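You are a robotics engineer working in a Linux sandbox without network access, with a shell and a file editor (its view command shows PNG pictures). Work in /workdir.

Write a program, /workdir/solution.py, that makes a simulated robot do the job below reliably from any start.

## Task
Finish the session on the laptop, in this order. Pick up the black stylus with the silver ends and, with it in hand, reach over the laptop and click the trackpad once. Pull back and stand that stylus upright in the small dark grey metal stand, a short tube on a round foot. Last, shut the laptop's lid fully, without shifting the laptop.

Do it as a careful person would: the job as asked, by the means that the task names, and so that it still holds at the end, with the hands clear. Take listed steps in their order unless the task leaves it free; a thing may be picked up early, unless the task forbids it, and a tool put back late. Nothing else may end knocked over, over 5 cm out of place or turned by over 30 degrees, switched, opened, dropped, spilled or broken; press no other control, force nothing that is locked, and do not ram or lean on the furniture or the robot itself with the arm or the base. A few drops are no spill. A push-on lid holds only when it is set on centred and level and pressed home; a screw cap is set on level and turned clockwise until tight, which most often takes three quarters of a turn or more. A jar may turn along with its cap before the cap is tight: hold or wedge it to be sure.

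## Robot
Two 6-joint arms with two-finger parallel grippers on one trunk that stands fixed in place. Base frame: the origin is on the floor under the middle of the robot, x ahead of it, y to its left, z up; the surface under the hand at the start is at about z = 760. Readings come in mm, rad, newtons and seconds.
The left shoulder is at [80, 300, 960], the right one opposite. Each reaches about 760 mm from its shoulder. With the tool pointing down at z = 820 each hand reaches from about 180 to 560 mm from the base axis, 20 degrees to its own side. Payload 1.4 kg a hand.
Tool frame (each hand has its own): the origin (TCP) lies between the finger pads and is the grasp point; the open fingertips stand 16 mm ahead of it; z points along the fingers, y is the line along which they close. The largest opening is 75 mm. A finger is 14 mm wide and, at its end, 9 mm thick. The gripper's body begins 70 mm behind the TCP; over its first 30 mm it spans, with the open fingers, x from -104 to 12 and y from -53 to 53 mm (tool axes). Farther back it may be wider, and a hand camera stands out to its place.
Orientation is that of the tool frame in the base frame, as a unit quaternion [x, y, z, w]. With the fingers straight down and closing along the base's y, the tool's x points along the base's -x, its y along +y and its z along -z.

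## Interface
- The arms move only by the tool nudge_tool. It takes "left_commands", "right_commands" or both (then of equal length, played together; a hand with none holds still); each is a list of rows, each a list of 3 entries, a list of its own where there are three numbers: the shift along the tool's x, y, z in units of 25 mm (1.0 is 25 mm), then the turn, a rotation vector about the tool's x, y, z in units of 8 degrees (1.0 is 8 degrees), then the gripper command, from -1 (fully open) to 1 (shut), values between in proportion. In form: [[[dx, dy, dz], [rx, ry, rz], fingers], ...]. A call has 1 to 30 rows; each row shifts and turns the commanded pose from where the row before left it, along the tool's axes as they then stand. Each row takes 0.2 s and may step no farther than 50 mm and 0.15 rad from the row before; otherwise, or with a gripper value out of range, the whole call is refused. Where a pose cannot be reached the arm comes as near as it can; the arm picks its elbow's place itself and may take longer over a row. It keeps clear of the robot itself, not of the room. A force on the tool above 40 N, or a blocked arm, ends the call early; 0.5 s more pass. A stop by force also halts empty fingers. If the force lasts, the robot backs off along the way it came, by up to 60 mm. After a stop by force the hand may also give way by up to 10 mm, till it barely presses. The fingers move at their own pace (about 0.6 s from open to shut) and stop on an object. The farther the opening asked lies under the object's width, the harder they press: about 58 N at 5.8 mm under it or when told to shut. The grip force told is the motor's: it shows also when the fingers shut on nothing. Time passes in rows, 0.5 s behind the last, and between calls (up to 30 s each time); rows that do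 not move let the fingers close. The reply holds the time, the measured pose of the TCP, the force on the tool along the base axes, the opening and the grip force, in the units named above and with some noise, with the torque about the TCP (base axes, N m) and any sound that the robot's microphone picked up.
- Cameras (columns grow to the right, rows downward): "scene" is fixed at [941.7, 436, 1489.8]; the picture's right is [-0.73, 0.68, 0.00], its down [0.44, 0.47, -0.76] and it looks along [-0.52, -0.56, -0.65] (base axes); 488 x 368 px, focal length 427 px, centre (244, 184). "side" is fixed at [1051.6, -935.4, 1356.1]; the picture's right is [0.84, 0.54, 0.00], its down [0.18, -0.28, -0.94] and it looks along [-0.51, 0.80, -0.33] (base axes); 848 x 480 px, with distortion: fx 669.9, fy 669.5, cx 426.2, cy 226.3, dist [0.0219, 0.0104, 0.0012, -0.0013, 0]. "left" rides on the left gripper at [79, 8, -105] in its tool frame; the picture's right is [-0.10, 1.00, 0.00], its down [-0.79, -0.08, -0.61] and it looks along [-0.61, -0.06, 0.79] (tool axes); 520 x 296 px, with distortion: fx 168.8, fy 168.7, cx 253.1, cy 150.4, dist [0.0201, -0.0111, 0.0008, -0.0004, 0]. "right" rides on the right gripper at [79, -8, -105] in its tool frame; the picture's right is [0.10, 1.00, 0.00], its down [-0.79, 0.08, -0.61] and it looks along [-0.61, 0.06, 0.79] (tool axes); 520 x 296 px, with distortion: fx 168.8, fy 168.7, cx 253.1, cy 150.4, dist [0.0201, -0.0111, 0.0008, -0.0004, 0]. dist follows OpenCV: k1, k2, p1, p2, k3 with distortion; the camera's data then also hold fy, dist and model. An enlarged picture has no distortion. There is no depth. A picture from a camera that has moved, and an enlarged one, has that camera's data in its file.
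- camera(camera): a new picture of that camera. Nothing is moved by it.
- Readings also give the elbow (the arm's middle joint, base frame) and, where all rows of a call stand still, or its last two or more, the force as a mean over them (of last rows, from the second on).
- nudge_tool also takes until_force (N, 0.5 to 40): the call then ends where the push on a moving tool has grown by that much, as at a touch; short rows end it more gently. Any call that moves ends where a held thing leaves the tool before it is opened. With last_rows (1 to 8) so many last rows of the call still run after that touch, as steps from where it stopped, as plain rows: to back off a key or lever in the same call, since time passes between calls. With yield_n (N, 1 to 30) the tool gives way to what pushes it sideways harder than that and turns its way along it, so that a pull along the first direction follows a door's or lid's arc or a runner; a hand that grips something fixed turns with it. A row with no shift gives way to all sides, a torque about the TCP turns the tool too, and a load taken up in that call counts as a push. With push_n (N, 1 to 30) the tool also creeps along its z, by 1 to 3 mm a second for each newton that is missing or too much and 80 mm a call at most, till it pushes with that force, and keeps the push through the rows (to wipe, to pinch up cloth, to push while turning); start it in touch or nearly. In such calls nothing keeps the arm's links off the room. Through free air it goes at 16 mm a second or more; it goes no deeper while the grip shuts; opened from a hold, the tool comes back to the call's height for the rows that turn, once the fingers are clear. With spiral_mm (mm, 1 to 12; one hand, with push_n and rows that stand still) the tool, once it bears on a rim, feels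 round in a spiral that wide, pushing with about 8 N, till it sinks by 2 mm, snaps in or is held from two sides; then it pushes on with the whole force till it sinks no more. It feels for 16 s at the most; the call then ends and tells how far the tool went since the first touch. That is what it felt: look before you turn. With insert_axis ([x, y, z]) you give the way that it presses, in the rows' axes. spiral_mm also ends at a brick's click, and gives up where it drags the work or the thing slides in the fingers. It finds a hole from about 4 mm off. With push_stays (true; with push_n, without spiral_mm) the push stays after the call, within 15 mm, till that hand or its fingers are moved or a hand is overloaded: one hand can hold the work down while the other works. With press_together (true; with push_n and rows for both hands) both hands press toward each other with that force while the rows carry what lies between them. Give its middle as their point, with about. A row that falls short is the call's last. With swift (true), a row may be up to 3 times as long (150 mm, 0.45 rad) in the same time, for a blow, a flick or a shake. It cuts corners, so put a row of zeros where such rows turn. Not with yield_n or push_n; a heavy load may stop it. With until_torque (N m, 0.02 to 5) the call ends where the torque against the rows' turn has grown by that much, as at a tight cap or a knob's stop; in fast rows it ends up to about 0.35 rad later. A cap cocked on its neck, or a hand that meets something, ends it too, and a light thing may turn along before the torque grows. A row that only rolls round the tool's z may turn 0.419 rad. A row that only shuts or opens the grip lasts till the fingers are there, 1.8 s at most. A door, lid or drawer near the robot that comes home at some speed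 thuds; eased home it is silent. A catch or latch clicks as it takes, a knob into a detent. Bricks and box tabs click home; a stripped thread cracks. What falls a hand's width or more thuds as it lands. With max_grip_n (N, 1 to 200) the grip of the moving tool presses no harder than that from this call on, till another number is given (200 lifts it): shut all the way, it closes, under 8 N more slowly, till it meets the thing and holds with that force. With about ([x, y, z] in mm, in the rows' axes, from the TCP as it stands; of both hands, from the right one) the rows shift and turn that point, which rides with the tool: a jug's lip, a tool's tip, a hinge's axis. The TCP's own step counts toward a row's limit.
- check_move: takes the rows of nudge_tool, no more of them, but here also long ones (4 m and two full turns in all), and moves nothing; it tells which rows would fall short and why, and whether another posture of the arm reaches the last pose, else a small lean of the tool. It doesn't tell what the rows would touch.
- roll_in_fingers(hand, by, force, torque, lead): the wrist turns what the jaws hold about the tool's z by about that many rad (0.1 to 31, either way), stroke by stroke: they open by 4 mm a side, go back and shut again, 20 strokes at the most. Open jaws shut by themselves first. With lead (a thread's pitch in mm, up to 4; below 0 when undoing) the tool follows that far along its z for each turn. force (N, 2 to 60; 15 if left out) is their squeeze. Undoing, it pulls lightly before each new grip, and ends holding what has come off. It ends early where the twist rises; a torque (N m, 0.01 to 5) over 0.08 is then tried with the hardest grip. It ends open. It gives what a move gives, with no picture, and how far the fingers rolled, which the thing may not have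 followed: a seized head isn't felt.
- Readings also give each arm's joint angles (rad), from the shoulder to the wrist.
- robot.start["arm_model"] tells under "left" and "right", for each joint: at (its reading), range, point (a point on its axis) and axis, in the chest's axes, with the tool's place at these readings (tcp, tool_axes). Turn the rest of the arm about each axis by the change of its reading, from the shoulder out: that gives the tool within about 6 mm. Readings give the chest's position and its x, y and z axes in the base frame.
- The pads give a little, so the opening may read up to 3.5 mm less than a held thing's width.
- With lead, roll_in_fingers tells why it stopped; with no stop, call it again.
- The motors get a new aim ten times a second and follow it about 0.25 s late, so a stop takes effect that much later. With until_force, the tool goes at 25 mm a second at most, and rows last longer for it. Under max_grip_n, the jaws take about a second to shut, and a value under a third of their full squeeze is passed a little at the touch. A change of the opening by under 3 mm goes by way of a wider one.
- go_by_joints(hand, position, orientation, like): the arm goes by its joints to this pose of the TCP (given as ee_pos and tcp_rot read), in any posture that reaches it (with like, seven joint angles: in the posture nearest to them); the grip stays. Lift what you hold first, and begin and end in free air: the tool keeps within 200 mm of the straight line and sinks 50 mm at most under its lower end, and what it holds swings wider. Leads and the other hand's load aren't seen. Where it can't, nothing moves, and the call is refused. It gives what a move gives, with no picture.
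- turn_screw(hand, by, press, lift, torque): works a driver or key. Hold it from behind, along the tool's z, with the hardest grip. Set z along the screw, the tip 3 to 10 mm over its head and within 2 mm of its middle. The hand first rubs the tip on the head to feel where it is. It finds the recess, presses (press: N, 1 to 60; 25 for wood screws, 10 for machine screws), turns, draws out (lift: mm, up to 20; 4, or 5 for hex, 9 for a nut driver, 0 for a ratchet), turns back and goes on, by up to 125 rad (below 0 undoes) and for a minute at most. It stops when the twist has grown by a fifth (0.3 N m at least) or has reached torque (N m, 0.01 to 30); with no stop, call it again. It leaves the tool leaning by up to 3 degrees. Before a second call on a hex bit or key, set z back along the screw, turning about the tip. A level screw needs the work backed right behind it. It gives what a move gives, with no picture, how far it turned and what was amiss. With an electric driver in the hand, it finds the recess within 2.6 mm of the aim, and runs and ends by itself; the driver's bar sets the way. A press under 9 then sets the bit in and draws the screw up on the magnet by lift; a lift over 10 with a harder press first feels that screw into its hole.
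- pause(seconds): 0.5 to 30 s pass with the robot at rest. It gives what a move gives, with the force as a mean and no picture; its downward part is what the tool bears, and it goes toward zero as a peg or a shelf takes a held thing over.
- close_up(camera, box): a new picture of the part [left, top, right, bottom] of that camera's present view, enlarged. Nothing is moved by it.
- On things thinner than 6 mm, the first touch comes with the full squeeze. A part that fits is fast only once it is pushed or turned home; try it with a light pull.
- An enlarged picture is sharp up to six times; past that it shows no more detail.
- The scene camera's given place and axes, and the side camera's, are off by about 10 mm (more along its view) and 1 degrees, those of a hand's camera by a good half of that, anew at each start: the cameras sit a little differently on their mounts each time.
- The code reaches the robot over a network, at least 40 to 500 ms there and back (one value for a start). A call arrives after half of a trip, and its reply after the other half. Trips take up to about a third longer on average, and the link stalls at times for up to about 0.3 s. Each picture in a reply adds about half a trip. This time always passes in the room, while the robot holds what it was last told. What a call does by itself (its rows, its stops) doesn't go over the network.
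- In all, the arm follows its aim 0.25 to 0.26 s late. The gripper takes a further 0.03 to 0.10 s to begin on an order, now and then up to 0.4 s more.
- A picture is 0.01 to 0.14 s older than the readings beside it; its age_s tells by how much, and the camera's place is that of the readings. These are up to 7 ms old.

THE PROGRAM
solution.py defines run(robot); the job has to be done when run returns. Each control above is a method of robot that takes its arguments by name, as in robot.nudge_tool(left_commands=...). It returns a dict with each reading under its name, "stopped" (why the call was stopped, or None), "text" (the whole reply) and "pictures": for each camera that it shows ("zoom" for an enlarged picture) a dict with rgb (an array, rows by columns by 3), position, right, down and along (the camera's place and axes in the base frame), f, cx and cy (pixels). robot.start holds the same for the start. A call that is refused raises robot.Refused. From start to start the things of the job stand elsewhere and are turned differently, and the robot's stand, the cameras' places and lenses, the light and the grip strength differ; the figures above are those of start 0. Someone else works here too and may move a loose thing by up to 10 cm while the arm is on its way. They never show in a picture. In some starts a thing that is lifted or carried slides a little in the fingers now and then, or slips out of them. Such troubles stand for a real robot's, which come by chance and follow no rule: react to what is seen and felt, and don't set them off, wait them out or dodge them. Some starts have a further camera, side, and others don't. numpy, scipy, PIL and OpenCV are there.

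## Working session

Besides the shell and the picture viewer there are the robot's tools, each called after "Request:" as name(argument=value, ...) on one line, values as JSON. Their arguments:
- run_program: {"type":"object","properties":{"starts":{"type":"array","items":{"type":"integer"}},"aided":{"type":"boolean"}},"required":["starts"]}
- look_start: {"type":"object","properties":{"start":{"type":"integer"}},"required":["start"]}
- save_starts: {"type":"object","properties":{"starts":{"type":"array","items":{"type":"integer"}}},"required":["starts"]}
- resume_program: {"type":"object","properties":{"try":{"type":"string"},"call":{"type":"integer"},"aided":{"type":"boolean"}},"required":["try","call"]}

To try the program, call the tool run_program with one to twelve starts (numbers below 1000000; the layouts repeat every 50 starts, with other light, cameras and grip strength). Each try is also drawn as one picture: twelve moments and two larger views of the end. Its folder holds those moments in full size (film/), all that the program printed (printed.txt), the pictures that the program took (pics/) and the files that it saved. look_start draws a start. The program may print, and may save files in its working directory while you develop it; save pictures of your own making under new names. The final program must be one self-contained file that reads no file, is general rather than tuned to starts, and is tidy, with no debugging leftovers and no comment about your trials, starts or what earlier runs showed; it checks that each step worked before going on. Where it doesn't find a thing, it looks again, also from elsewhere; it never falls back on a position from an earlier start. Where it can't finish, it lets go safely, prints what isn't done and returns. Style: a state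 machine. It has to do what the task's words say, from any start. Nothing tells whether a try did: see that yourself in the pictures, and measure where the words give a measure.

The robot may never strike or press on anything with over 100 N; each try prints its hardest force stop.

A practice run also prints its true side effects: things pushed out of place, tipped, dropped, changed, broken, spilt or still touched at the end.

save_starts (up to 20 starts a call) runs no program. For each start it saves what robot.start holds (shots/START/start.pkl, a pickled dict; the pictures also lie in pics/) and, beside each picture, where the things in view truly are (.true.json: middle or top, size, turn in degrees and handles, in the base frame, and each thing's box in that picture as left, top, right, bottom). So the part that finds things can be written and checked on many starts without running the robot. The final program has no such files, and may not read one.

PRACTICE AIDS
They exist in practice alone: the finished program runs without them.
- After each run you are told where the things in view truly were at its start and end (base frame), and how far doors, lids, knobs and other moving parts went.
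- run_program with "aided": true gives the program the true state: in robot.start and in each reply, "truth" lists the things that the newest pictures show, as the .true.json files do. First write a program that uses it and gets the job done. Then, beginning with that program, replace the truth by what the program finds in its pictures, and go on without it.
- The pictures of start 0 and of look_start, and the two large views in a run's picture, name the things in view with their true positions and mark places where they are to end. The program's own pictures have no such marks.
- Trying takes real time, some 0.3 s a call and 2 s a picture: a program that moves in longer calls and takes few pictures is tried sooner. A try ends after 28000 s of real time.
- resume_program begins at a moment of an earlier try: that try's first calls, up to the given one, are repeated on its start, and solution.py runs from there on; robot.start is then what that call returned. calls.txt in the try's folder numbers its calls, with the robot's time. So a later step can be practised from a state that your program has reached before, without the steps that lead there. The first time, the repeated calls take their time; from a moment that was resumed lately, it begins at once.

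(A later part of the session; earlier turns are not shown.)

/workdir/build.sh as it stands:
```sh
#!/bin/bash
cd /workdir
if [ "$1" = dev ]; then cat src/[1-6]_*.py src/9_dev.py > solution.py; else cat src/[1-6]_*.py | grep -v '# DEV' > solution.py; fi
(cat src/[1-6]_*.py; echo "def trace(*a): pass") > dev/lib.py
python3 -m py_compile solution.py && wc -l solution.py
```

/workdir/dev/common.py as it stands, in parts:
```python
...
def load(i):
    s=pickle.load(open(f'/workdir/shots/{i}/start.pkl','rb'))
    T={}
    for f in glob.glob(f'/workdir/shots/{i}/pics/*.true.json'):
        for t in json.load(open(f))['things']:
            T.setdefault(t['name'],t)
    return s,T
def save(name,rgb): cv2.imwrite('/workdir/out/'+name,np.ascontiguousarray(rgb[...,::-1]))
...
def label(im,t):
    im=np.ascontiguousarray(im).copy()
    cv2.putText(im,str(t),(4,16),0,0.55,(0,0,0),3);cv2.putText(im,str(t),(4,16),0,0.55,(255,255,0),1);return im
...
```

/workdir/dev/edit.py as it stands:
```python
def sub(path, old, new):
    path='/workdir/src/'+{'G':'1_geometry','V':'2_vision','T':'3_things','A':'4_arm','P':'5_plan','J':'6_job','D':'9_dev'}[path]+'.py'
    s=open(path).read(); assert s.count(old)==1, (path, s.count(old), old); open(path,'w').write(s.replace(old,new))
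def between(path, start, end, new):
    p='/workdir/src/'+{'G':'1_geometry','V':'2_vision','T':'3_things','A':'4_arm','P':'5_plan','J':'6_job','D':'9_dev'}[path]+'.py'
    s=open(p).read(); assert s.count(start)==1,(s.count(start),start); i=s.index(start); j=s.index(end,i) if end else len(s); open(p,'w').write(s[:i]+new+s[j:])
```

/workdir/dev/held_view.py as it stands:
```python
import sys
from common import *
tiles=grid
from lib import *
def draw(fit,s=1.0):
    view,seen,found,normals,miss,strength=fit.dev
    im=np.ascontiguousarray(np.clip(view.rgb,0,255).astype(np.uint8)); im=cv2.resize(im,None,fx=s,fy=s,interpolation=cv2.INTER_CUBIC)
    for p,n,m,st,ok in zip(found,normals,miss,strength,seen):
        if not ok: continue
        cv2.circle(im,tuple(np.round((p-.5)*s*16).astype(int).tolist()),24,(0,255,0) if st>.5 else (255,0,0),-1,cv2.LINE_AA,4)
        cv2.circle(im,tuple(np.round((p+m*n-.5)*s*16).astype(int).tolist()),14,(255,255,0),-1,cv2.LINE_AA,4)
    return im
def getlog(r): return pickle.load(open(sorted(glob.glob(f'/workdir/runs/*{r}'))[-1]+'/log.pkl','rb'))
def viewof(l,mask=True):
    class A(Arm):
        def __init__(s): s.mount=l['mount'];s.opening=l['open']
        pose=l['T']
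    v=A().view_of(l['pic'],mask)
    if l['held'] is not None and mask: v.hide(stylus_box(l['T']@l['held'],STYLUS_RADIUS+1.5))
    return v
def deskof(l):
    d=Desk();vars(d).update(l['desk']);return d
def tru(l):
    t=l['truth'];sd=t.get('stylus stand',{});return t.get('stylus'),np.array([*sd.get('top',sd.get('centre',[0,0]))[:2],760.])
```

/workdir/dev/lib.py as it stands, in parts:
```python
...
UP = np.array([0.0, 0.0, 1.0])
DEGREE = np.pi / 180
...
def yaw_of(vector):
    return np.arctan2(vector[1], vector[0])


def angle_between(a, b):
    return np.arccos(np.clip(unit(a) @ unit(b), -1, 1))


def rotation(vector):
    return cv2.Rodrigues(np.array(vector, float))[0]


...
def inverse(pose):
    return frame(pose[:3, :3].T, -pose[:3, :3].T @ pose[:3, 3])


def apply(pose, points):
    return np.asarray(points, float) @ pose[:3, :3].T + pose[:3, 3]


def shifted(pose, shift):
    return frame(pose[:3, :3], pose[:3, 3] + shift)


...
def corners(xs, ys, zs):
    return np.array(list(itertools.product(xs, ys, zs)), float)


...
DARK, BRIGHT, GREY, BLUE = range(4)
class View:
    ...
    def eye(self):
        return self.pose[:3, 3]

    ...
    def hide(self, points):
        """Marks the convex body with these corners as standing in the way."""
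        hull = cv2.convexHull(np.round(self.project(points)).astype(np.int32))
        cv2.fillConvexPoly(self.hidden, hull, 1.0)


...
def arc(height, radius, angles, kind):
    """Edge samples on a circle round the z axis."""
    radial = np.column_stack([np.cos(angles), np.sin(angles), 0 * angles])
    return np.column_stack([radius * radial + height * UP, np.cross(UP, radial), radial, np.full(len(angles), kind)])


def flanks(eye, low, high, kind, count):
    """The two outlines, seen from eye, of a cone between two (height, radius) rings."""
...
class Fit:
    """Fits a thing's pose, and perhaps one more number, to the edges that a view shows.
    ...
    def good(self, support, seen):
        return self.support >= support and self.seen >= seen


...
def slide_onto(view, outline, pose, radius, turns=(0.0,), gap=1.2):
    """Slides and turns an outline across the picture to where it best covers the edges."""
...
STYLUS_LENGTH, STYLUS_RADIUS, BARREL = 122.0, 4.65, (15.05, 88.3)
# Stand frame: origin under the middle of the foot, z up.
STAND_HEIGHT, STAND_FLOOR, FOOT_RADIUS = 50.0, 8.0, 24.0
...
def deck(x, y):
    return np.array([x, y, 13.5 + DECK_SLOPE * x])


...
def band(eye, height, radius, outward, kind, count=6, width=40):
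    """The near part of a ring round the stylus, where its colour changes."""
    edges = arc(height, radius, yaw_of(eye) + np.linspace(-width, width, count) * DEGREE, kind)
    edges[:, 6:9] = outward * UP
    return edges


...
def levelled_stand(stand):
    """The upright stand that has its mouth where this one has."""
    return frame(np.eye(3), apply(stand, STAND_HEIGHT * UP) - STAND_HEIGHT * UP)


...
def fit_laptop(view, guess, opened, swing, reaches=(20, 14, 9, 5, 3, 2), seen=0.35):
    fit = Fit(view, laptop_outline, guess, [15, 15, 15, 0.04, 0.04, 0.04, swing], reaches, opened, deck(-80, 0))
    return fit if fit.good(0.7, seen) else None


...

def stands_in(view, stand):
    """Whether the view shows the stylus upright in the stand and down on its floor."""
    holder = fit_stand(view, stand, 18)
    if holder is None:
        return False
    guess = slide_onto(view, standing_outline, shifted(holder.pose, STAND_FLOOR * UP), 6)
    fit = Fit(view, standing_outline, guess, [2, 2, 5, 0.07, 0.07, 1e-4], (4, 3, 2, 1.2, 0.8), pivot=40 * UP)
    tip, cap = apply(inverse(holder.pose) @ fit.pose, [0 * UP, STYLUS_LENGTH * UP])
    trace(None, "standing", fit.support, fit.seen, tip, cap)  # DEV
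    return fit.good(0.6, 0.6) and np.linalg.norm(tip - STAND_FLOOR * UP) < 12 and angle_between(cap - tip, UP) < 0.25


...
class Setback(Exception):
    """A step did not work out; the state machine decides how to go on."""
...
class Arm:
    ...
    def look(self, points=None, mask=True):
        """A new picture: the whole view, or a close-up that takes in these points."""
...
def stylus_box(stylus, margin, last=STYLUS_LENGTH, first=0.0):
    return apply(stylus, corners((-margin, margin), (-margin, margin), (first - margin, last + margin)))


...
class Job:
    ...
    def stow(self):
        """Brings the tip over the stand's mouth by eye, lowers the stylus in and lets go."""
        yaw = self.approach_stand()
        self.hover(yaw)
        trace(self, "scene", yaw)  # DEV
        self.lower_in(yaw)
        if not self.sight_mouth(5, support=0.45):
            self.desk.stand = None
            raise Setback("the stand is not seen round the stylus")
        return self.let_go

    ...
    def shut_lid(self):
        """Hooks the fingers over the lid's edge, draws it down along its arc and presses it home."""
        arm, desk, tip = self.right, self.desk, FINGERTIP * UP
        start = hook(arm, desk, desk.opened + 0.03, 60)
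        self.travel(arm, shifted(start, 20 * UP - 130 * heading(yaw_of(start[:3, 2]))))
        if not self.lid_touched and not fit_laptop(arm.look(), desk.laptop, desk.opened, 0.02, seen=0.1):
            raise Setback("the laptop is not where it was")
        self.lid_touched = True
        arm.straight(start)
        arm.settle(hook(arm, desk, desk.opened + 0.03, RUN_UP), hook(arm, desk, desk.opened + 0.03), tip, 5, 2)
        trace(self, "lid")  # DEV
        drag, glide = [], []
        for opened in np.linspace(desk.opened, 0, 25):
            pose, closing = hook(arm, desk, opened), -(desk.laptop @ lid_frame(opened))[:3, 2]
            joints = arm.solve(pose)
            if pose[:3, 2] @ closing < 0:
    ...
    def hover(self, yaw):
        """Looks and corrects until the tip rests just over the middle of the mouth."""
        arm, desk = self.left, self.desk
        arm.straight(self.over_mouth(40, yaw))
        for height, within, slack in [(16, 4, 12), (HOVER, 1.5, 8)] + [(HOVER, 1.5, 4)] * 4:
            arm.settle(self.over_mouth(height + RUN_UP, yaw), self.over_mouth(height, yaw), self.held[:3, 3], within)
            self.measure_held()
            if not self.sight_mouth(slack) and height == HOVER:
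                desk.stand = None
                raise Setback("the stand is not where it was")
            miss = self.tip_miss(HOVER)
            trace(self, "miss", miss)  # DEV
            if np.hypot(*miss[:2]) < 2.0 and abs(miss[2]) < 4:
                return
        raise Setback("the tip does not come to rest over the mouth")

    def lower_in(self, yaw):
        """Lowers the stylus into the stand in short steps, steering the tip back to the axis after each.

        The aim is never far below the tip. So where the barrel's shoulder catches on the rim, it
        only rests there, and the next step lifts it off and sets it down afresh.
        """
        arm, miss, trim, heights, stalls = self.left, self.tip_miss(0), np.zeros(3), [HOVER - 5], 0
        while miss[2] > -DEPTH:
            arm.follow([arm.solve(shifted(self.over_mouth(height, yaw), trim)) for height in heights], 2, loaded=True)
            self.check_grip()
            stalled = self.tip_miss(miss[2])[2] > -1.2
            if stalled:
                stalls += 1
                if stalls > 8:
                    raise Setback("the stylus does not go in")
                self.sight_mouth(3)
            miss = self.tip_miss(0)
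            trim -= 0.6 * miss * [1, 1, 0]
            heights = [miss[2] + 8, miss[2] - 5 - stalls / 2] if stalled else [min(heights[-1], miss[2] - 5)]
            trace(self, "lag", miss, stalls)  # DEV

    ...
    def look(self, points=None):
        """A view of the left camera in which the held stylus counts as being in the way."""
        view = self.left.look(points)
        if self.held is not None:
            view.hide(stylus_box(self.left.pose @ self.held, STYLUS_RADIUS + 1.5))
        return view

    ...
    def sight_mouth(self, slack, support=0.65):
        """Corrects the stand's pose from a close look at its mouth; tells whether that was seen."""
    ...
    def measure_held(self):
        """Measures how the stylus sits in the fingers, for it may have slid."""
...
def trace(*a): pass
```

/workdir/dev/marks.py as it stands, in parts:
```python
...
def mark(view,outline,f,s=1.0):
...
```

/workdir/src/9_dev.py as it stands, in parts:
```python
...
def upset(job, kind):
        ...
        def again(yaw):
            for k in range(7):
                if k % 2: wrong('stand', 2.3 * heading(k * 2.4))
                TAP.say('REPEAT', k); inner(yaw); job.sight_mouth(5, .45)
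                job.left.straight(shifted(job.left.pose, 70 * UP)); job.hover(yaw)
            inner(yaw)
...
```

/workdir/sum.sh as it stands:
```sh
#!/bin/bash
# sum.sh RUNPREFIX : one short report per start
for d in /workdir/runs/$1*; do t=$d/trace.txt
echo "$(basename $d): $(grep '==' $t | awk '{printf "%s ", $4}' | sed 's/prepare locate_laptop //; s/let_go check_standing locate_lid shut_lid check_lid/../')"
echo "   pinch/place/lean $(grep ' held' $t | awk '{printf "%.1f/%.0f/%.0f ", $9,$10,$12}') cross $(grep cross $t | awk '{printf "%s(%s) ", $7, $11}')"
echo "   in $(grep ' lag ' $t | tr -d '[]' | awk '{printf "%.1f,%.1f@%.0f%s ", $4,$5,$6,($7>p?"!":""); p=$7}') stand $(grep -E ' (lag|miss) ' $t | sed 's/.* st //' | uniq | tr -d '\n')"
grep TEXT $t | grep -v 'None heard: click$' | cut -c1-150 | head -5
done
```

View /workdir/out/a.png

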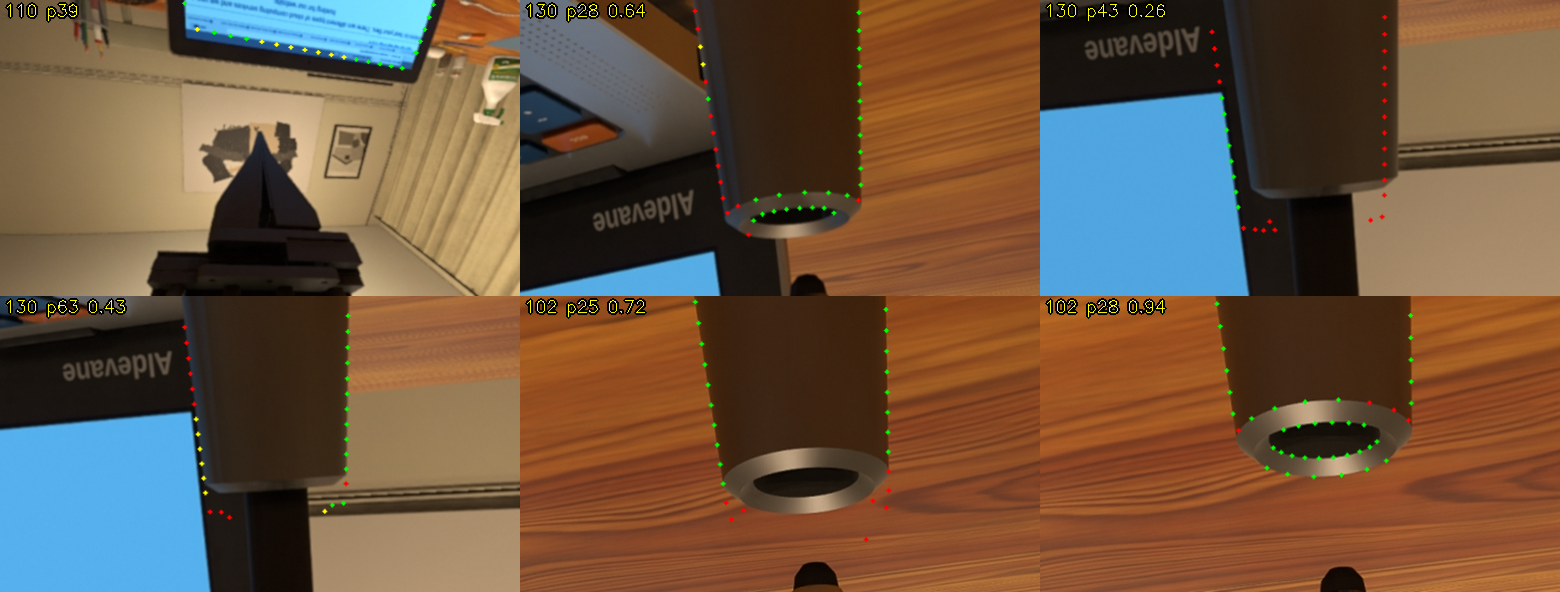

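```bash
cd /workdir; grep -n "def stand_outline" -A18 src/3_things.py; grep -n "def sight_mouth" -A12 src/6_job.py; grep -n "def look" -A7 src/6_job.py; ./sum.sh 027 | grep '^   in' | cut -c1-420
```

```text
53:def stand_outline(eye, _extra=0.0):
54-    def angles(first, last, count):
55-        return yaw_of(eye) + np.linspace(first, last, count) * DEGREE
56-
57-    # From low down, the ridge round the mouth hides the bore's near rim and the tube's far rim.
58-    low = eye[2] - STAND_HEIGHT < 0.7 * np.hypot(*eye[:2])
59-    ridge, bore, tube = (STAND_HEIGHT, 8.46), (48.6, 6.64), (48.6, 10.37)
60-    return np.vstack([
61-        flanks(eye, (22.0, 11.69), (47.0, 10.37), DARK, 12),
62-        arc(*bore, angles(110, 250, 10), DARK),
63-        arc(*ridge, angles(-32, 32, 6), DARK) if low else arc(*bore, angles(-70, 70, 6), DARK),
64-        arc(*tube, angles(-70, 70, 8), BRIGHT),
65-        arc(*(ridge if low else tube), angles(120, 240, 6), GREY),
66-        arc(0.0, FOOT_RADIUS, angles(-80, 80, 12), DARK),
67-        arc(5.0, FOOT_RADIUS, np.r_[angles(95, 130, 4), angles(-130, -95, 4)], GREY)])
68-
69-
70-def band(eye, height, radius, outward, kind, count=6, width=40):
71-    """The near part of a ring round the stylus, where its colour changes."""
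443:    def sight_mouth(self, slack, support=0.65):
444-        """Corrects the stand's pose from a close look at its mouth; tells whether that was seen."""
445-        guess = self.desk.stand
446-        view = self.look(apply(guess, corners((-16, 16), (-16, 16), (STAND_HEIGHT - 18, STAND_HEIGHT + 6))))
447-        fit = Fit(view, stand_outline, slide_onto(view, stand_outline, guess, slack, gap=0.8),
448-                  [5, 5, 5, 0.02, 0.02, 1e-4], (2, 1.5, 1, 0.7, 0.5), pivot=STAND_HEIGHT * UP)
449-        trace(self, "stand", fit.pose, fit.support, fit.seen)  # DEV
450-        if fit.good(support, 0.22):
451-            self.desk.stand = levelled_stand(fit.pose)
452-        return fit.good(support, 0.22)
453-
454-    def measure_held(self):
455-        """Measures how the stylus sits in the fingers, for it may have slid."""
407:    def look(self, points=None):
408-        """A view of the left camera in which the held stylus counts as being in the way."""
409-        view = self.left.look(points)
410-        if self.held is not None:
411-            view.hide(stylus_box(self.left.pose @ self.held, STYLUS_RADIUS + 1.5))
412-        return view
413-
414-    def survey_laptop(self, arm):
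   in -0.1,0.1@3 0.0,-0.5@-3 -0.0,-0.4@-8 -0.1,-0.6@-13 0.2,-1.0@-18 0.3,0.0@-23 0.1,-0.3@-27 -0.4,-0.6@-33 -0.2,-0.4@-39  stand [666.0 204.0]
   in -0.7,-0.7@4 -2.0,-0.6@-3 -1.0,-0.7@-9 -1.3,-0.8@-16 -0.9,0.1@-23 -0.5,-0.5@-31 -0.7,-0.4@-39  stand [626.0 243.0]
   in -0.7,-0.1@3 0.3,0.1@-2 -0.7,-0.5@-9 0.6,-0.0@-14 0.6,-0.5@-18 0.3,-0.3@-23 0.1,-0.6@-27 -0.3,0.1@-33 -0.1,-0.1@-38  stand [590.0 345.0]
   in -1.3,-0.7@2 -0.8,-0.7@-4 -0.4,-0.8@-10 -0.1,-0.4@-15 -0.0,-0.3@-22 1.0,-0.1@-27 1.1,-0.2@-34 0.4,-0.0@-40  stand [621.0 312.0]
   in 0.2,-0.9@3 0.2,-0.7@-2 0.8,-0.8@-6 0.1,-0.4@-10 -0.3,-0.4@-14 0.5,0.1@-19 0.4,-0.3@-24 -0.1,-0.0@-28 0.1,-0.7@-34 0.4,-0.4@-38  stand [535.0 271.0]
   in -0.4,-0.4@2 0.7,-0.8@-3 -0.8,-0.2@-9 -0.9,-0.7@-15 0.5,-1.2@-21 0.1,-0.6@-27 -0.2,-0.7@-33 -0.2,-0.2@-40  stand [552.0 175.0]
   in -3.4,-0.2@-1 -3.4,-0.2@-11 -1.5,-0.7@-20 -0.3,-0.6@-30 0.5,0.0@-41  stand [527.0 175.0][527.0 174.0][528.0 174.0]
   in -1.1,-0.9@2 -1.1,-0.1@-4 -0.0,-0.8@-10 0.4,-1.1@-16 -0.1,-0.6@-21 0.6,0.2@-27 0.2,-0.5@-32 0.0,-0.5@-37  stand [614.0 101.0]
   in -1.0,-0.7@3 -1.5,-0.4@-2 -2.5,-0.1@-10 -1.7,-1.0@-18 -0.5,-0.8@-27 0.3,-0.9@-35  stand [677.0 33.0]
   in 0.1,-1.2@2 0.1,-0.4@-3 0.9,-1.2@-8 -0.1,-0.4@-13 0.4,0.2@-18 0.1,-0.6@-23 0.4,-0.7@-29 -0.5,-0.2@-34 -0.5,-0.1@-39  stand [596.0 210.0]
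   in -0.3,-1.0@4 -0.6,-0.7@-2 0.7,-0.6@-6 0.5,-0.5@-8 -0.0,-0.8@-11 -0.6,-0.1@-17 -0.2,-0.4@-22 -0.0,-0.0@-26 0.2,-0.6@-30 -0.2,-0.2@-35  stand [753.0 196.0]
   in -1.2,-0.2@1 -0.4,-0.2@-5 0.7,-1.3@-11 1.4,-1.5@-16 0.4,-0.9@-21 0.5,-0.6@-24 0.3,-0.3@-27 -0.0,0.5@-32 0.0,0.5@-36 -0.6,-2.1@3 -0.5,-2.1@-2 0.2,-0.8@-7 -0.4,-0.9@-12 0.3,0.1@-16 1.8,-1.1@-17 2.1,-1.2@-17! -2.6,1.2@-24 -3.3,0.0@-30 -2.8,1.7@-38 -0.7,-1.2@3 -1.0,-1.0@-3 1.1,-1.6@-6 1.5,-3.4@-5! -1.6,1.0@-11 -1.1,1.0@-17 -1.0,1.1@-23 -0.7,0.9@-30 -0.8,0.5@-37  stand [541.0 101.0][539.0 101.0][540.0 100.0][537.0 10
```

```bash
cd /workdir; python3 - <<'E'
import sys; sys.path.insert(0,'dev')
from edit import *
between('T','def stand_outline(eye','def band(','''def facing_arc(eye, ring, first, last, count, kind):
    """Edge samples on a (height, radius) ring, from first to last degrees round from the side that faces eye."""
    return arc(*ring, yaw_of(eye) + np.linspace(first, last, count) * DEGREE, kind)


def tube_flanks(eye, low, high, count):
    return flanks(eye, *((height, 12.85 - 0.0528 * height) for height in (low, high)), DARK, count)


def mouth_outline(eye, _extra=0.0):
    # From low down, the ridge round the mouth hides the bore's near rim and the tube's far rim.
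    low = eye[2] - STAND_HEIGHT < 0.7 * np.hypot(*eye[:2])
    ridge, bore, tube = (STAND_HEIGHT, 8.46), (48.6, 6.64), (48.6, 10.37)
    arcs = [(bore, 110, 250, 10, DARK), (ridge, -32, 32, 6, DARK) if low else (bore, -70, 70, 6, DARK),
            (tube, -70, 70, 8, BRIGHT), (ridge if low else tube, 120, 240, 6, GREY)]
    return np.vstack([tube_flanks(eye, 33, 47, 9)] + [facing_arc(eye, *each) for each in arcs])


def stand_outline(eye, _extra=0.0):
    arcs = [((0.0, FOOT_RADIUS), -80, 80, 12, DARK),
            ((5.0, FOOT_RADIUS), 95, 130, 4, GREY), ((5.0, FOOT_RADIUS), -130, -95, 4, GREY)]
    return np.vstack([mouth_outline(eye), tube_flanks(eye, 22, 33, 4)] + [facing_arc(eye, *each) for each in arcs])


''')
sub('T','''    edges = arc(height, radius, yaw_of(eye) + np.linspace(-width, width, count) * DEGREE, kind)
''','''    edges = facing_arc(eye, (height, radius), -width, width, count, kind)
''')
E
cp dev/lib.py dev/lib_old.py; ./build.sh dev; cd dev; cat > mouth_test.py <<'E'
import re
from held_view import *
import lib_old
from multiprocessing import Pool
data=[]
for r in sorted(glob.glob('/workdir/runs/02[1-9]_*')):
    if not os.path.exists(r+'/log.pkl'): continue
    L=pickle.load(open(r+'/log.pkl','rb'))
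    for line in open(r+'/trace.txt'):
        m=re.match(r'\d+ p(\d+) stand err .*\] ([\d.]+) ([\d.]+)$',line.strip())
        if m:
            i=int(m[1]);l=L[i];h=apply(l['T'],l['held'][:3,3])[2]-l['desk']['stand'][2,3]-50
            data.append((r[-12:],i,l,h,float(m[2])))
def tight(l):
    h=l['held'];v=viewof(dict(l,held=None));s=l['T']@h
    v.hide(np.vstack([apply(s,corners((-m,m),(-m,m),[z])) for m,z in((3.5,-1.5),(6,15),(6,123))]));return v
def one(k):
    r,i,l,h,_=data[k];g=l['desk']['stand'];rng=np.random.default_rng(k);slack=8 if h>3 else 3
    v0=viewof(l);v=tight(l);out=[]
    for t in range(3):
        gg=shifted(g,rng.normal(size=3)*(slack/4)*(t>0));row=[]
        for view,o in((v0,lib_old.stand_outline),(v,mouth_outline)):
            f=Fit(view,o,slide_onto(view,o,gg,slack,gap=.8),[5,5,5,.02,.02,1e-4],(2,1.5,1,.7,.5),pivot=50*UP)
            row.append([f.support,f.seen,*(apply(f.pose,50*UP)-apply(g,50*UP))@rotation(yaw_of(l['T'][:3,2])*UP)])
        out.append(row)
    return out
if __name__=='__main__':
    np.set_printoptions(precision=2,suppress=True,linewidth=200)
    with Pool(2) as p: o=np.array(p.map(one,range(len(data))))
    H=np.array([d[3] for d in data])
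    for name,m in(('hover',H>3),('stall',(H<=3)&(H>-30)),('down',H<=-30)):
        x=o[m];print(name,m.sum())
        for j,n in enumerate(('old','new')):
            sc=np.linalg.norm(x[:,:,j,2:]-np.median(x[:,:,j,2:],1,keepdims=True),axis=2)
            print('  ',n,'support',np.percentile(x[:,:,j,0],[0,2,10,50]),'seen',np.percentile(x[:,:,j,1],[0,2,10,50]),'scatter>1:',(sc>1).sum(),'of',sc.size)
        d=x[:,0,1,2:]-x[:,0,0,2:];print('   new-old',np.median(d,0),d.std(0))
        idx=np.where(m)[0]
        for k in idx[np.argsort(np.minimum(o[idx,:,1,0].min(1),1.5-np.abs(d).max(1)))[:6]]: print('     ',data[k][0],data[k][1],'%.0f'%H[k],o[k,0,0],o[k,0,1],o[k,:,1,0])
E
time python3 mouth_test.py
```

```text
1540 solution.py
hover 125
   old support [0.3  0.69 0.81 0.92] seen [0.15 0.23 0.43 0.54] scatter>1: 13 of 375
   new support [0.39 0.75 0.77 0.93] seen [0.23 0.35 0.81 1.  ] scatter>1: 5 of 375
   new-old [-0.04  0.    0.02] [0.45 0.03 0.53]
      027_start102 25 7 [ 0.72  0.35  3.41 -0.22  3.34] [ 0.94  1.    0.11  0.01 -0.41] [0.94 0.94 0.94]
      027_start115 27 8 [ 0.71  0.46  2.61 -0.25  3.16] [ 0.96  1.   -0.33 -0.15 -0.35] [0.96 0.96 0.96]
      027_start116 30 8 [ 0.72  0.46  2.44 -0.88  2.52] [ 0.94  1.   -0.14 -0.76 -0.43] [0.94 0.94 0.94]
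      /024_start29 67 16 [ 0.91  0.5  -6.67 -1.2  -3.74] [ 0.92  0.81 -6.77 -1.19 -3.7 ] [0.92 0.92 0.39]
      027_start130 28 7 [ 0.64  0.54  0.35 -0.53  0.  ] [ 0.74  1.    0.38 -0.52  0.01] [0.74 0.74 0.74]
      027_start130 40 8 [ 0.7   0.59 -0.04 -0.62 -0.23] [ 0.75  1.   -0.07 -0.62 -0.22] [0.75 0.75 0.75]
stall 29
   old support [0.53 0.54 0.73 0.83] seen [0.34 0.34 0.34 0.38] scatter>1: 11 of 87
   new support [0.35 0.5  0.76 0.83] seen [0.5  0.5  0.5  0.52] scatter>1: 13 of 87
   new-old [-0.12  0.02 -0.03] [0.73 0.05 0.95]
      /023_start29 37 -19 [ 0.88  0.35 -0.01  0.17  0.16] [ 0.9   0.52 -1.76  0.28 -2.07] [0.9 0.9 0.9]
      /023_start29 34 -20 [ 0.84  0.36 -0.31  0.34 -0.49] [ 0.87  0.52 -2.1   0.45 -2.69] [0.87 0.87 0.82]
      /024_start29 71 -18 [0.84 0.39 2.47 0.51 1.55] [ 0.87  0.52  0.76  0.63 -0.65] [0.87 0.72 0.87]
      /023_start29 36 -19 [ 0.88  0.35 -0.11 -0.03 -0.02] [ 0.89  0.5  -1.84  0.09 -2.22] [0.89 0.89 0.89]
      /021_start15 32 -20 [ 0.84  0.36 -0.2   0.08  0.11] [ 0.9   0.52 -1.81  0.17 -2.03] [0.9 0.9 0.9]
      /023_start29 38 -20 [ 0.84  0.36  0.08 -0.24 -0.12] [ 0.9   0.52 -1.64 -0.11 -2.25] [0.9 0.9 0.9]
down 42
   old support [0.23 0.33 0.71 0.88] seen [0.31 0.34 0.35 0.38] scatter>1: 12 of 126
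   new support [0.36 0.48 0.7  0.87] seen [0.48 0.48 0.48 0.5 ] scatter>1: 12 of 126
   new-old [-0.08  0.01 -0.03] [0.8  0.06 1.06]
      027_start127 30 -39 [0.8  0.43 2.52 1.05 4.19] [0.69 0.54 0.03 1.11 0.68] [0.69 0.69 0.73]
      /024_start32 42 -43 [ 0.73  0.39  0.22 -0.34  2.91] [ 0.92  0.48 -2.06 -0.08 -0.39] [0.92 0.92 0.91]
      027_start118 30 -35 [ 0.87  0.41  2.3  -0.21  3.68] [ 0.76  0.5  -0.09 -0.09  0.45] [0.76 0.75 0.75]
      027_start115 30 -41 [0.7  0.36 0.93 0.84 0.04] [ 0.87  0.5  -1.15  0.9  -2.98] [0.87 0.84 0.83]
      /024_start37 65 -35 [ 0.75  0.38  0.29 -0.12  2.17] [ 0.84  0.52 -1.61 -0.1  -0.6 ] [0.84 0.84 0.84]
      027_start130 63 -38 [ 0.43  0.41 -2.55  0.5   3.37] [ 0.75  0.5  -5.17  0.33  3.26] [0.75 0.68 0.75]
real	0m36.244s
user	1m5.114s
sys	0m3.080s
```

```bash
cd /workdir/dev; python3 - <<'E'
s=open('mouth_test.py').read()
s=s.replace("def tight(l):","def tight(l,first):").replace("corners((-m,m),(-m,m),[z])","corners((-m,m),(-m,m),[max(z,first)])").replace("v=tight(l)","v=tight(l,2.5-h)")
open('mouth_test.py','w').write(s)
E
time python3 mouth_test.py | sed -n '11,$p'
```

```text
stall 29
   old support [0.53 0.54 0.73 0.83] seen [0.34 0.34 0.34 0.38] scatter>1: 11 of 87
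   new support [0.32 0.37 0.39 0.48] seen [0.58 0.6  0.77 1.  ] scatter>1: 26 of 87
   new-old [-0.16  0.01 -0.02] [1.05 0.08 1.35]
      /023_start29 32 -18 [0.76 0.41 1.13 0.89 1.34] [ 0.71  1.   -1.28  1.03 -1.62] [0.71 0.49 0.71]
      /021_start13 30 -23 [ 0.93  0.38 -0.85  0.99 -0.35] [0.56 0.67 1.31 0.89 2.29] [0.56 0.82 0.82]
      /023_start32 30 -19 [ 0.88  0.34  0.22  0.14 -0.15] [ 0.39  0.77  2.02 -0.07  2.27] [0.39 0.63 0.48]
      /023_start29 34 -20 [ 0.84  0.36 -0.31  0.34 -0.49] [ 0.71  1.   -2.1   0.46 -2.76] [0.71 0.49 0.49]
      /024_start29 45 -18 [0.83 0.41 1.79 1.1  1.15] [ 0.7   1.    0.02  1.23 -1.06] [0.7  0.7  0.46]
      /023_start32 29 -19 [0.85 0.35 0.14 0.2  0.02] [ 0.64  1.   -1.21  0.35 -1.75] [0.64 0.37 0.4 ]
down 42
   old support [0.23 0.33 0.71 0.88] seen [0.31 0.34 0.35 0.38] scatter>1: 12 of 126
   new support [0.32 0.34 0.45 0.6 ] seen [0.48 0.49 0.54 0.98] scatter>1: 19 of 126
   new-old [-0.04 -0.   -0.01] [1.38 0.09 1.95]
      /024_start29 38 -38 [ 0.92  0.36  0.57 -0.56 -1.07] [ 0.62  0.5   5.17 -0.85  5.47] [0.62 0.67 0.67]
      /023_start22 30 -36 [0.9  0.39 0.44 1.76 0.68] [0.74 0.54 4.29 1.58 6.23] [0.74 0.74 0.53]
      /025_start34 57 -38 [ 0.93  0.38 -0.19  0.04 -0.85] [ 0.8   0.52  2.98 -0.04  3.66] [0.8  0.72 0.55]
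      /023_start29 39 -39 [ 0.75  0.38 -0.93 -0.23  1.33] [ 0.61  0.48  1.93 -0.4   5.26] [0.61 0.53 0.53]
      /024_start37 65 -35 [ 0.75  0.38  0.29 -0.12  2.17] [ 0.61  0.48  2.75 -0.16  6.03] [0.61 0.56 0.56]
      027_start118 30 -35 [ 0.87  0.41  2.3  -0.21  3.68] [ 0.55  1.   -0.09 -0.09  0.51] [0.55 0.56 0.76]
real	0m37.331s
user	1m9.555s
sys	0m1.745s
```

```bash
cd /workdir/dev; cat > mouth2.py <<'E'
from mouth_test import *
def one(k):
    r,i,l,h,_=data[k];g=l['desk']['stand'];rng=np.random.default_rng(k);v=tight(l,-9);out=[]
    R=rotation(yaw_of(l['T'][:3,2])*UP)
    for t in range(6):
        gg=shifted(g,rng.normal(size=3)*[1,1,.3]*(t>0)) if t<4 else shifted(g,R@[0,(t-4.5)*2*(16+k%30),0])
        f=Fit(v,mouth_outline,gg,[4,4,.3,.01,.01,1e-4],(3,2,1.5,1,.7,.5),pivot=50*UP)
        out.append([f.support,f.seen,*(apply(f.pose,50*UP)-apply(g,50*UP))@R])
    return out
np.set_printoptions(precision=2,suppress=True,linewidth=200)
idx=[k for k,d in enumerate(data) if d[3]<=3]
with Pool(2) as p: o=np.array(p.map(one,idx))
H=np.array([data[k][3] for k in idx])
for name,m in(('stall',H>-30),('down',H<=-30)):
    x=o[m];print(name,'support',np.percentile(x[:,:4,0],[0,2,10,50]),'seen',np.percentile(x[:,:4,1],[0,10,50]),'shift',x[:,0,2:].mean(0),x[:,0,2:].std(0),'scatter',x[:,:4,2:].std(1).mean(0),'wrong place',np.percentile(x[:,4:,0],[50,75,90,100]))
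for j in np.argsort(o[:,:4,0].min(1))[:8]: print(data[idx[j]][0],data[idx[j]][1],'%.0f'%H[j],o[j,0],o[j,:,0])
print([ (data[idx[j]][0][-4:],data[idx[j]][1],round(H[j]),np.round(o[j,0,2:4],1).tolist()) for j in np.where(H>-30)[0]])
E
python3 mouth2.py
```

```text
stall support [0.08 0.37 0.69 0.79] seen [0.5  0.5  0.52] shift [ 0.24  0.67 -0.01] [0.8  0.54 0.06] scatter [0.26 0.05 0.18] wrong place [0.02 0.04 0.07 0.19]
down support [0.27 0.33 0.65 0.75] seen [0.48 0.48 0.5 ] shift [-0.3  0.6  0. ] [0.78 0.65 0.04] scatter [0.17 0.01 0.2 ] wrong place [0.   0.2  0.32 0.54]
027_start130 62 -17 [0.37 0.54 0.13 1.32 0.01] [0.37 0.08 0.51 0.37 0.02 0.  ]
027_start130 43 -36 [ 0.27  0.54 -0.08 -0.87 -0.  ] [0.27 0.28 0.31 0.28 0.06 0.  ]
027_start130 78 -6 [ 0.6   0.67 -3.05  1.61 -0.13] [0.6  0.3  0.56 0.6  0.19 0.01]
027_start130 63 -38 [ 0.42  0.5  -0.29  0.86  0.04] [0.42 0.38 0.42 0.42 0.   0.  ]
027_start115 30 -41 [ 0.65  0.5   0.89  0.82 -0.  ] [0.65 0.61 0.67 0.67 0.01 0.02]
027_start130 79 -37 [ 0.62  0.5  -0.72 -0.27  0.01] [0.62 0.65 0.62 0.65 0.   0.41]
/025_start14 42 -39 [ 0.64  0.58 -0.45  1.06  0.  ] [0.64 0.64 0.64 0.64 0.   0.  ]
/023_start29 33 -20 [ 0.7   0.52  0.43  0.36 -0.04] [0.7  0.65 0.71 0.71 0.   0.02]
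[('rt13', 30, -23, [-1.2, 1.0]), ('rt15', 30, -18, [0.3, 1.7]), ('rt15', 31, -19, [0.2, 0.3]), ('rt15', 32, -20, [-0.2, 0.1]), ('rt29', 31, -18, [0.4, 1.1]), ('rt29', 32, -18, [0.0, 1.0]), ('rt29', 33, -20, [0.4, 0.4]), ('rt29', 34, -20, [0.0, 0.4]), ('rt29', 35, -19, [0.2, 0.2]), ('rt29', 36, -19, [-0.1, 0.0]), ('rt29', 37, -19, [-0.0, 0.2]), ('rt29', 38, -20, [-0.0, -0.2]), ('rt32', 27, -17, [0.9, 0.9]), ('rt32', 28, -19, [1.2, 0.8]), ('rt32', 29, -19, [0.1, 0.2]), ('rt32', 30, -19, [0.2, 0.1]), ('rt32', 31, -19, [0.5, -0.0]), ('rt32', 32, -19, [0.1, 0.2]), ('rt29', 45, -18, [0.8, 1.2]), ('rt29', 46, -19, [0.5, 0.5]), ('rt29', 71, -18, [1.2, 0.6]), ('rt32', 41, -18, [0.8, 1.4]), ('rt32', 56, -18, [0.6, 1.5]), ('rt32', 64, -18, [0.9, 0.5]), ('rt37', 64, -17, [0.8, 1.4]), ('rt39', 36, -17, [0.1, 0.9]), ('rt39', 37, -19, [1.3, 0.3]), ('t130', 62, -17, [0.1, 1.3]), ('t130', 78, -6, [-3.0, 1.6])]
```

```bash
cd /workdir; python3 - <<'E'
import sys; sys.path.insert(0,'dev')
from edit import *
sub('T','''def stands_in(view, stand):''','''def fit_mouth(view, guess, slack):
    fit = Fit(view, mouth_outline, slide_onto(view, mouth_outline, guess, slack, gap=0.8),
              [5, 5, 5, 0.02, 0.02, 1e-4], (2, 1.5, 1, 0.7, 0.5), pivot=UP * STAND_HEIGHT)
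    trace(None, "stand", fit.pose, fit.support, fit.seen)  # DEV
    return fit if fit.good(0.55, 0.33) else None


def fit_filled_mouth(view, guess, support):
    """The mouth with the stylus in it. From so low down height and distance look alike, so the height is kept."""
    fit = Fit(view, mouth_outline, guess, [4, 4, 0.3, 0.01, 0.01, 1e-4], (3, 2, 1.5, 1, 0.7, 0.5),
              pivot=UP * STAND_HEIGHT)
    trace(None, "stand", fit.pose, fit.support, fit.seen)  # DEV
    return fit if fit.good(support, 0.2) else None


def stands_in(view, stand):''')
between('J','    def sight_mouth(self, slack, support=0.65):','    def measure_held(','''    def sight_mouth(self, fitter, **settings):
        """Corrects the stand's pose from a close look at its mouth; tells whether that was seen."""
        guess = self.desk.stand
        view = self.look(apply(guess, corners((-16, 16), (-16, 16), (STAND_HEIGHT - 18, STAND_HEIGHT + 6))))
        fit = fitter(view, guess, **settings)
        if fit:
            self.desk.stand = levelled_stand(fit.pose)
        return fit is not None

''')
sub('J','if not self.sight_mouth(5, support=0.45):','''# One flank of the tube will do, for the other may lie against something as dark.
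        if not self.sight_mouth(fit_filled_mouth, support=0.2) and self.visits[self.stow] < 4:''')
sub('J','self.sight_mouth(slack)','self.sight_mouth(fit_mouth, slack=slack)')
sub('J','self.sight_mouth(3)','self.sight_mouth(fit_filled_mouth, support=0.6)')
sub('J','''            view.hide(stylus_box(self.left.pose @ self.held, STYLUS_RADIUS + 1.5))
''','''            view.hide(apply(self.left.pose @ self.held, STYLUS_HULL))
''')
sub('T','''# Stand frame''','''STYLUS_HULL = np.vstack([corners((-half, half), (-half, half), [z]) for half, z in ((3.5, -1.5), (6, 15), (6, 124))])
# Stand frame''')
sub('J','''        if not self.lid_touched and not fit_laptop(arm.look(), desk.laptop, desk.opened, 0.02, seen=0.1):
            raise Setback("the laptop is not where it was")
''','''        # Little of the laptop shows from here, so in doubt a second survey decides.
        if self.visits[self.shut_lid] == 1 and not fit_laptop(arm.look(), desk.laptop, desk.opened, 0.02, seen=0.1):
            raise Setback("the laptop may have been moved")
''')
sub('D','job.sight_mouth(5, .45)','job.sight_mouth(fit_filled_mouth, support=.2)')
E
./build.sh dev; sed -i 's/v.hide(stylus_box(l\[.T.\]@l\[.held.\],STYLUS_RADIUS+1.5))/v.hide(apply(l["T"]@l["held"],STYLUS_HULL))/' dev/held_view.py; cd dev; cat > margins.py <<'E'
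"""margins of every check over the logged runs"""
import re
from held_view import *
import lib
np.set_printoptions(precision=2,suppress=True,linewidth=200)
rows=[];lids=[]
for r in sorted(glob.glob('/workdir/runs/02[1-9]_*')):
    if not os.path.exists(r+'/log.pkl'): continue
    L=pickle.load(open(r+'/log.pkl','rb'))
    for i,l in enumerate(L):
        if l['state']=='check_standing':
            v=viewof(l);g=l['desk']['stand'];h=Fit(v,stand_outline,slide_onto(v,stand_outline,g,18),[8,8,8,.03,.03,1e-4],(3,2,1.5,1,.7),pivot=UP*50)
            f=Fit(v,standing_outline,slide_onto(v,standing_outline,shifted(h.pose,8*UP),6),[2,2,5,.07,.07,1e-4],(4,3,2,1.2,.8),pivot=40*UP)
            tip,cap=apply(inverse(h.pose)@f.pose,[0*UP,122*UP])
            rows.append((r[-12:],i,h.support,h.seen,f.support,f.seen,np.linalg.norm(tip-8*UP),angle_between(cap-tip,UP)))
        if l['state']=='check_lid':
            v=viewof(dict(l,held=None));f=Fit(v,lid_outline,l['desk']['laptop'],[4,4,3,.006,.006,.01,.1],(16,10,6,4,3));lids.append((r[-12:],i,f.support,f.seen,f.extra/DEGREE))
for R in (rows,lids):
    a=np.array([x[2:] for x in R]);print(len(a));print(np.percentile(a,[0,5,50,95,100],axis=0))
    for k in np.argsort(a[:,0])[:4]: print(R[k][:2],a[k])
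E
python3 margins.py
```

```text
1556 solution.py
37
[[0.74 0.99 0.79 1.   0.4  0.01]
 [0.79 1.   0.89 1.   0.92 0.01]
 [0.84 1.   1.   1.   3.5  0.02]
 [0.86 1.   1.   1.   5.31 0.06]
 [0.87 1.   1.   1.   6.07 0.07]]
('027_start130', 80) [0.74 1.   0.79 1.   2.6  0.04]
('/024_start32', 80) [0.79 1.   0.97 1.   5.23 0.03]
('/021_start15', 33) [0.79 1.   0.9  1.   2.34 0.02]
('027_start109', 30) [0.8  1.   1.   1.   3.   0.03]
37
[[ 0.87  0.59 -0.09]
 [ 0.88  0.71  0.07]
 [ 0.91  0.91  0.35]
 [ 0.95  1.    0.79]
 [ 0.95  1.    0.97]]
('027_start112', 37) [0.87 1.   0.22]
('027_start130', 86) [0.87 0.93 0.35]
('/022_start24', 37) [0.88 0.89 0.4 ]
('/025_start13', 45) [0.88 0.83 0.79]
```

```bash
cd /workdir; python3 - <<'E'
import glob,re,numpy as np
np.set_printoptions(precision=2,suppress=True)
rows={}
for r in sorted(glob.glob('runs/02[2-9]_*/trace.txt')):
    st=''
    for line in open(r):
        w=line.split()
        if w[2]=='==': st=w[3]
        elif w[2]=='held': rows.setdefault('held '+st,[]).append((float(w[-3]),r[9:-10],w[1]))
        elif w[2]=='laptop' and w[-1][-1]!=']' and st=='click': rows.setdefault('laptop click',[]).append((float(w[-1]),r[9:-10],w[1]))
        elif w[2]=='laptop' and w[-1][-1]!=']' and st.startswith('locate'): rows.setdefault('laptop '+st,[]).append((float(w[-3]),r[9:-10],w[1]))
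        elif w[2]=='mount': rows.setdefault('mount',[]).append((float(w[3]),r[9:-10],w[1]))
        elif w[2]=='stylus' and 'start34' not in r: rows.setdefault('stylus '+st,[]).append((float(w[-1]) if w[-1]!='None' else -1,r[9:-10],w[1]))
        elif w[2]=='stand' and st=='search': rows.setdefault('stand search',[]).append((float(w[-1]) if w[-1]!='None' else -1,r[9:-10],w[1]))
for k,v in rows.items():
    g=sorted(x for x in v if x[0]>=0);print(k,len(v),'None',len(v)-len(g),'median',g[len(g)//2][0],g[:4])
print([x for x in rows['stylus pick_up'] if x[0]<0])
E
cd dev; cat > /tmp/t.py <<'E'
import sys; sys.path.insert(0,'/workdir/dev')
from held_view import *
o=[]
for r in sorted(glob.glob('/workdir/runs/02[2-9]_*/log.pkl')):
    for i,l in enumerate(pickle.load(open(r,'rb'))):
        if l['state']=='click' and l['pic']['f']<200 and l['held'] is not None:
            f=Fit(viewof(l),laptop_outline,l['desk']['laptop'],[15,15,15,.04,.04,.04,.01],(20,14,9,5,3,2),l['desk']['opened'],deck(-80,0));o.append((f.support,f.seen))
print('click look',np.percentile(o,[0,10,50],axis=0).round(2).tolist())
E
python3 /tmp/t.py
```

```text
mount 70 None 0 median 1.0 [(0.84, 'start26', 'p0'), (0.86, 'start37', 'p0'), (0.9, 'start33', 'p0'), (0.91, 'start14', 'p0')]
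laptop locate_laptop 70 None 0 median 0.97 [(0.94, 'start102', 'p5'), (0.94, 'start39', 'p5'), (0.95, 'start110', 'p5'), (0.95, 'start21', 'p5')]
stylus search 59 None 24 median 0.8 [(0.44, 'start37', 'p48'), (0.51, 'start19', 'p8'), (0.59, 'start14', 'p23'), (0.62, 'start24', 'p7')]
stand search 47 None 6 median 0.87 [(0.79, 'start130', 'p66'), (0.8, 'start130', 'p10'), (0.8, 'start130', 'p31'), (0.81, 'start130', 'p46')]
stylus pick_up 118 None 1 median 0.96 [(0.51, 'start130', 'p12'), (0.56, 'start130', 'p11'), (0.58, 'start25', 'p12'), (0.61, 'start25', 'p11')]
held pick_up 39 None 0 median 1.0 [(0.88, 'start110', 'p18'), (0.96, 'start32', 'p12'), (0.96, 'start32', 'p12'), (0.96, 'start35', 'p23')]
held click 34 None 0 median 0.82 [(0.61, 'start20', 'p14'), (0.61, 'start25', 'p17'), (0.64, 'start128', 'p21'), (0.64, 'start25', 'p18')]
laptop click 34 None 0 median 0.97 [(0.94, 'start107', 'p18'), (0.96, 'start14', 'p30'), (0.96, 'start21', 'p21'), (0.96, 'start24', 'p18')]
held stow 156 None 0 median 0.99 [(0.56, 'start37', 'p45'), (0.57, 'start37', 'p43'), (0.59, 'start37', 'p38'), (0.68, 'start37', 'p40')]
laptop locate_lid 90 None 0 median 0.97 [(0.95, 'start127', 'p35'), (0.95, 'start128', 'p39'), (0.95, 'start25', 'p34'), (0.95, 'start25', 'p36')]
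[(-1, 'start37', 'p46')]
click look [[0.94, 0.43], [0.96, 0.48], [0.97, 0.59]]
```

```bash
cd /workdir; grep -h "held" runs/024_start37/trace.txt | cut -c1-150 | sed -n 5,14p; cd dev; cat > /tmp/t.py <<'E'
import sys; sys.path.insert(0,'/workdir/dev')
from marks import *
ims=[]
for r,i in(('022_start20',14),('022_start25',17),('027_start128',21),('024_start37',45)):
    L=getlog(r);l=L[i-1];front=viewof(dict(l,held=None));rear=viewof(L[i],False);g=l['T']@L[i+1]['held'] if L[i+1]['held'] is not None else l['T']@l['held']
    f=Fit(front,held_outline,g,[3,3,6,.03,.15,1e-4,.3],(5,3,2,1.2,.8,.5),.08,64*UP,[rear])
    ims.append(label(mark(front,held_outline,f),'%s p%d %.2f'%(r,i,f.support)))
save('a.png',tiles([cv2.resize(i,(520,296),interpolation=cv2.INTER_AREA) for i in ims],2))
E
python3 /tmp/t.py
```

```text
59 p25 held tip [58.8 1.5 37.8] pinch 15.30 63.00 lean 20.92 err [-1.5 -0.8 3.1] open 7.90 0.96 1.00 0.12
86 p38 held tip [61.4 -1.5 38.2] pinch 15.44 65.47 lean 20.34 err [0.5 2.5 52.1] open 12.30 0.59 1.00 0.03
88 p40 held tip [75.1 -1.7 46.8] pinch 14.66 81.67 lean 23.14 err [0.7 2.4 36.2] open 12.30 0.68 1.00 0.08
95 p43 held tip [71.9 -2.4 40.7] pinch 16.35 75.95 lean 18.68 err [9.8 -2.2 39.8] open 12.30 0.57 1.00 -0.07
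97 p45 held tip [70.1 -1.7 41.8] pinch 17.09 74.31 lean 19.40 err [10.7 -3.1 41.1] open 12.30 0.56 1.00 0.01
135 p52 held tip [58.8 2.2 40.7] pinch 15.87 63.86 lean 22.91 err [-7.0 0.4 -2.6] open 8.30 1.00 1.00 0.07
138 p54 held tip [59.0 1.9 40.2] pinch 15.73 63.87 lean 22.53 err [-0.6 1.1 1.9] open 8.10 1.00 1.00 0.11
143 p57 held tip [59.0 1.9 40.1] pinch 15.72 63.87 lean 22.47 err [-0.7 -1.2 2.3] open 8.10 0.98 1.00 0.11
148 p60 held tip [59.0 1.9 40.0] pinch 15.70 63.88 lean 22.40 err [0.0 -0.7 2.2] open 8.10 0.98 1.00 0.11
```

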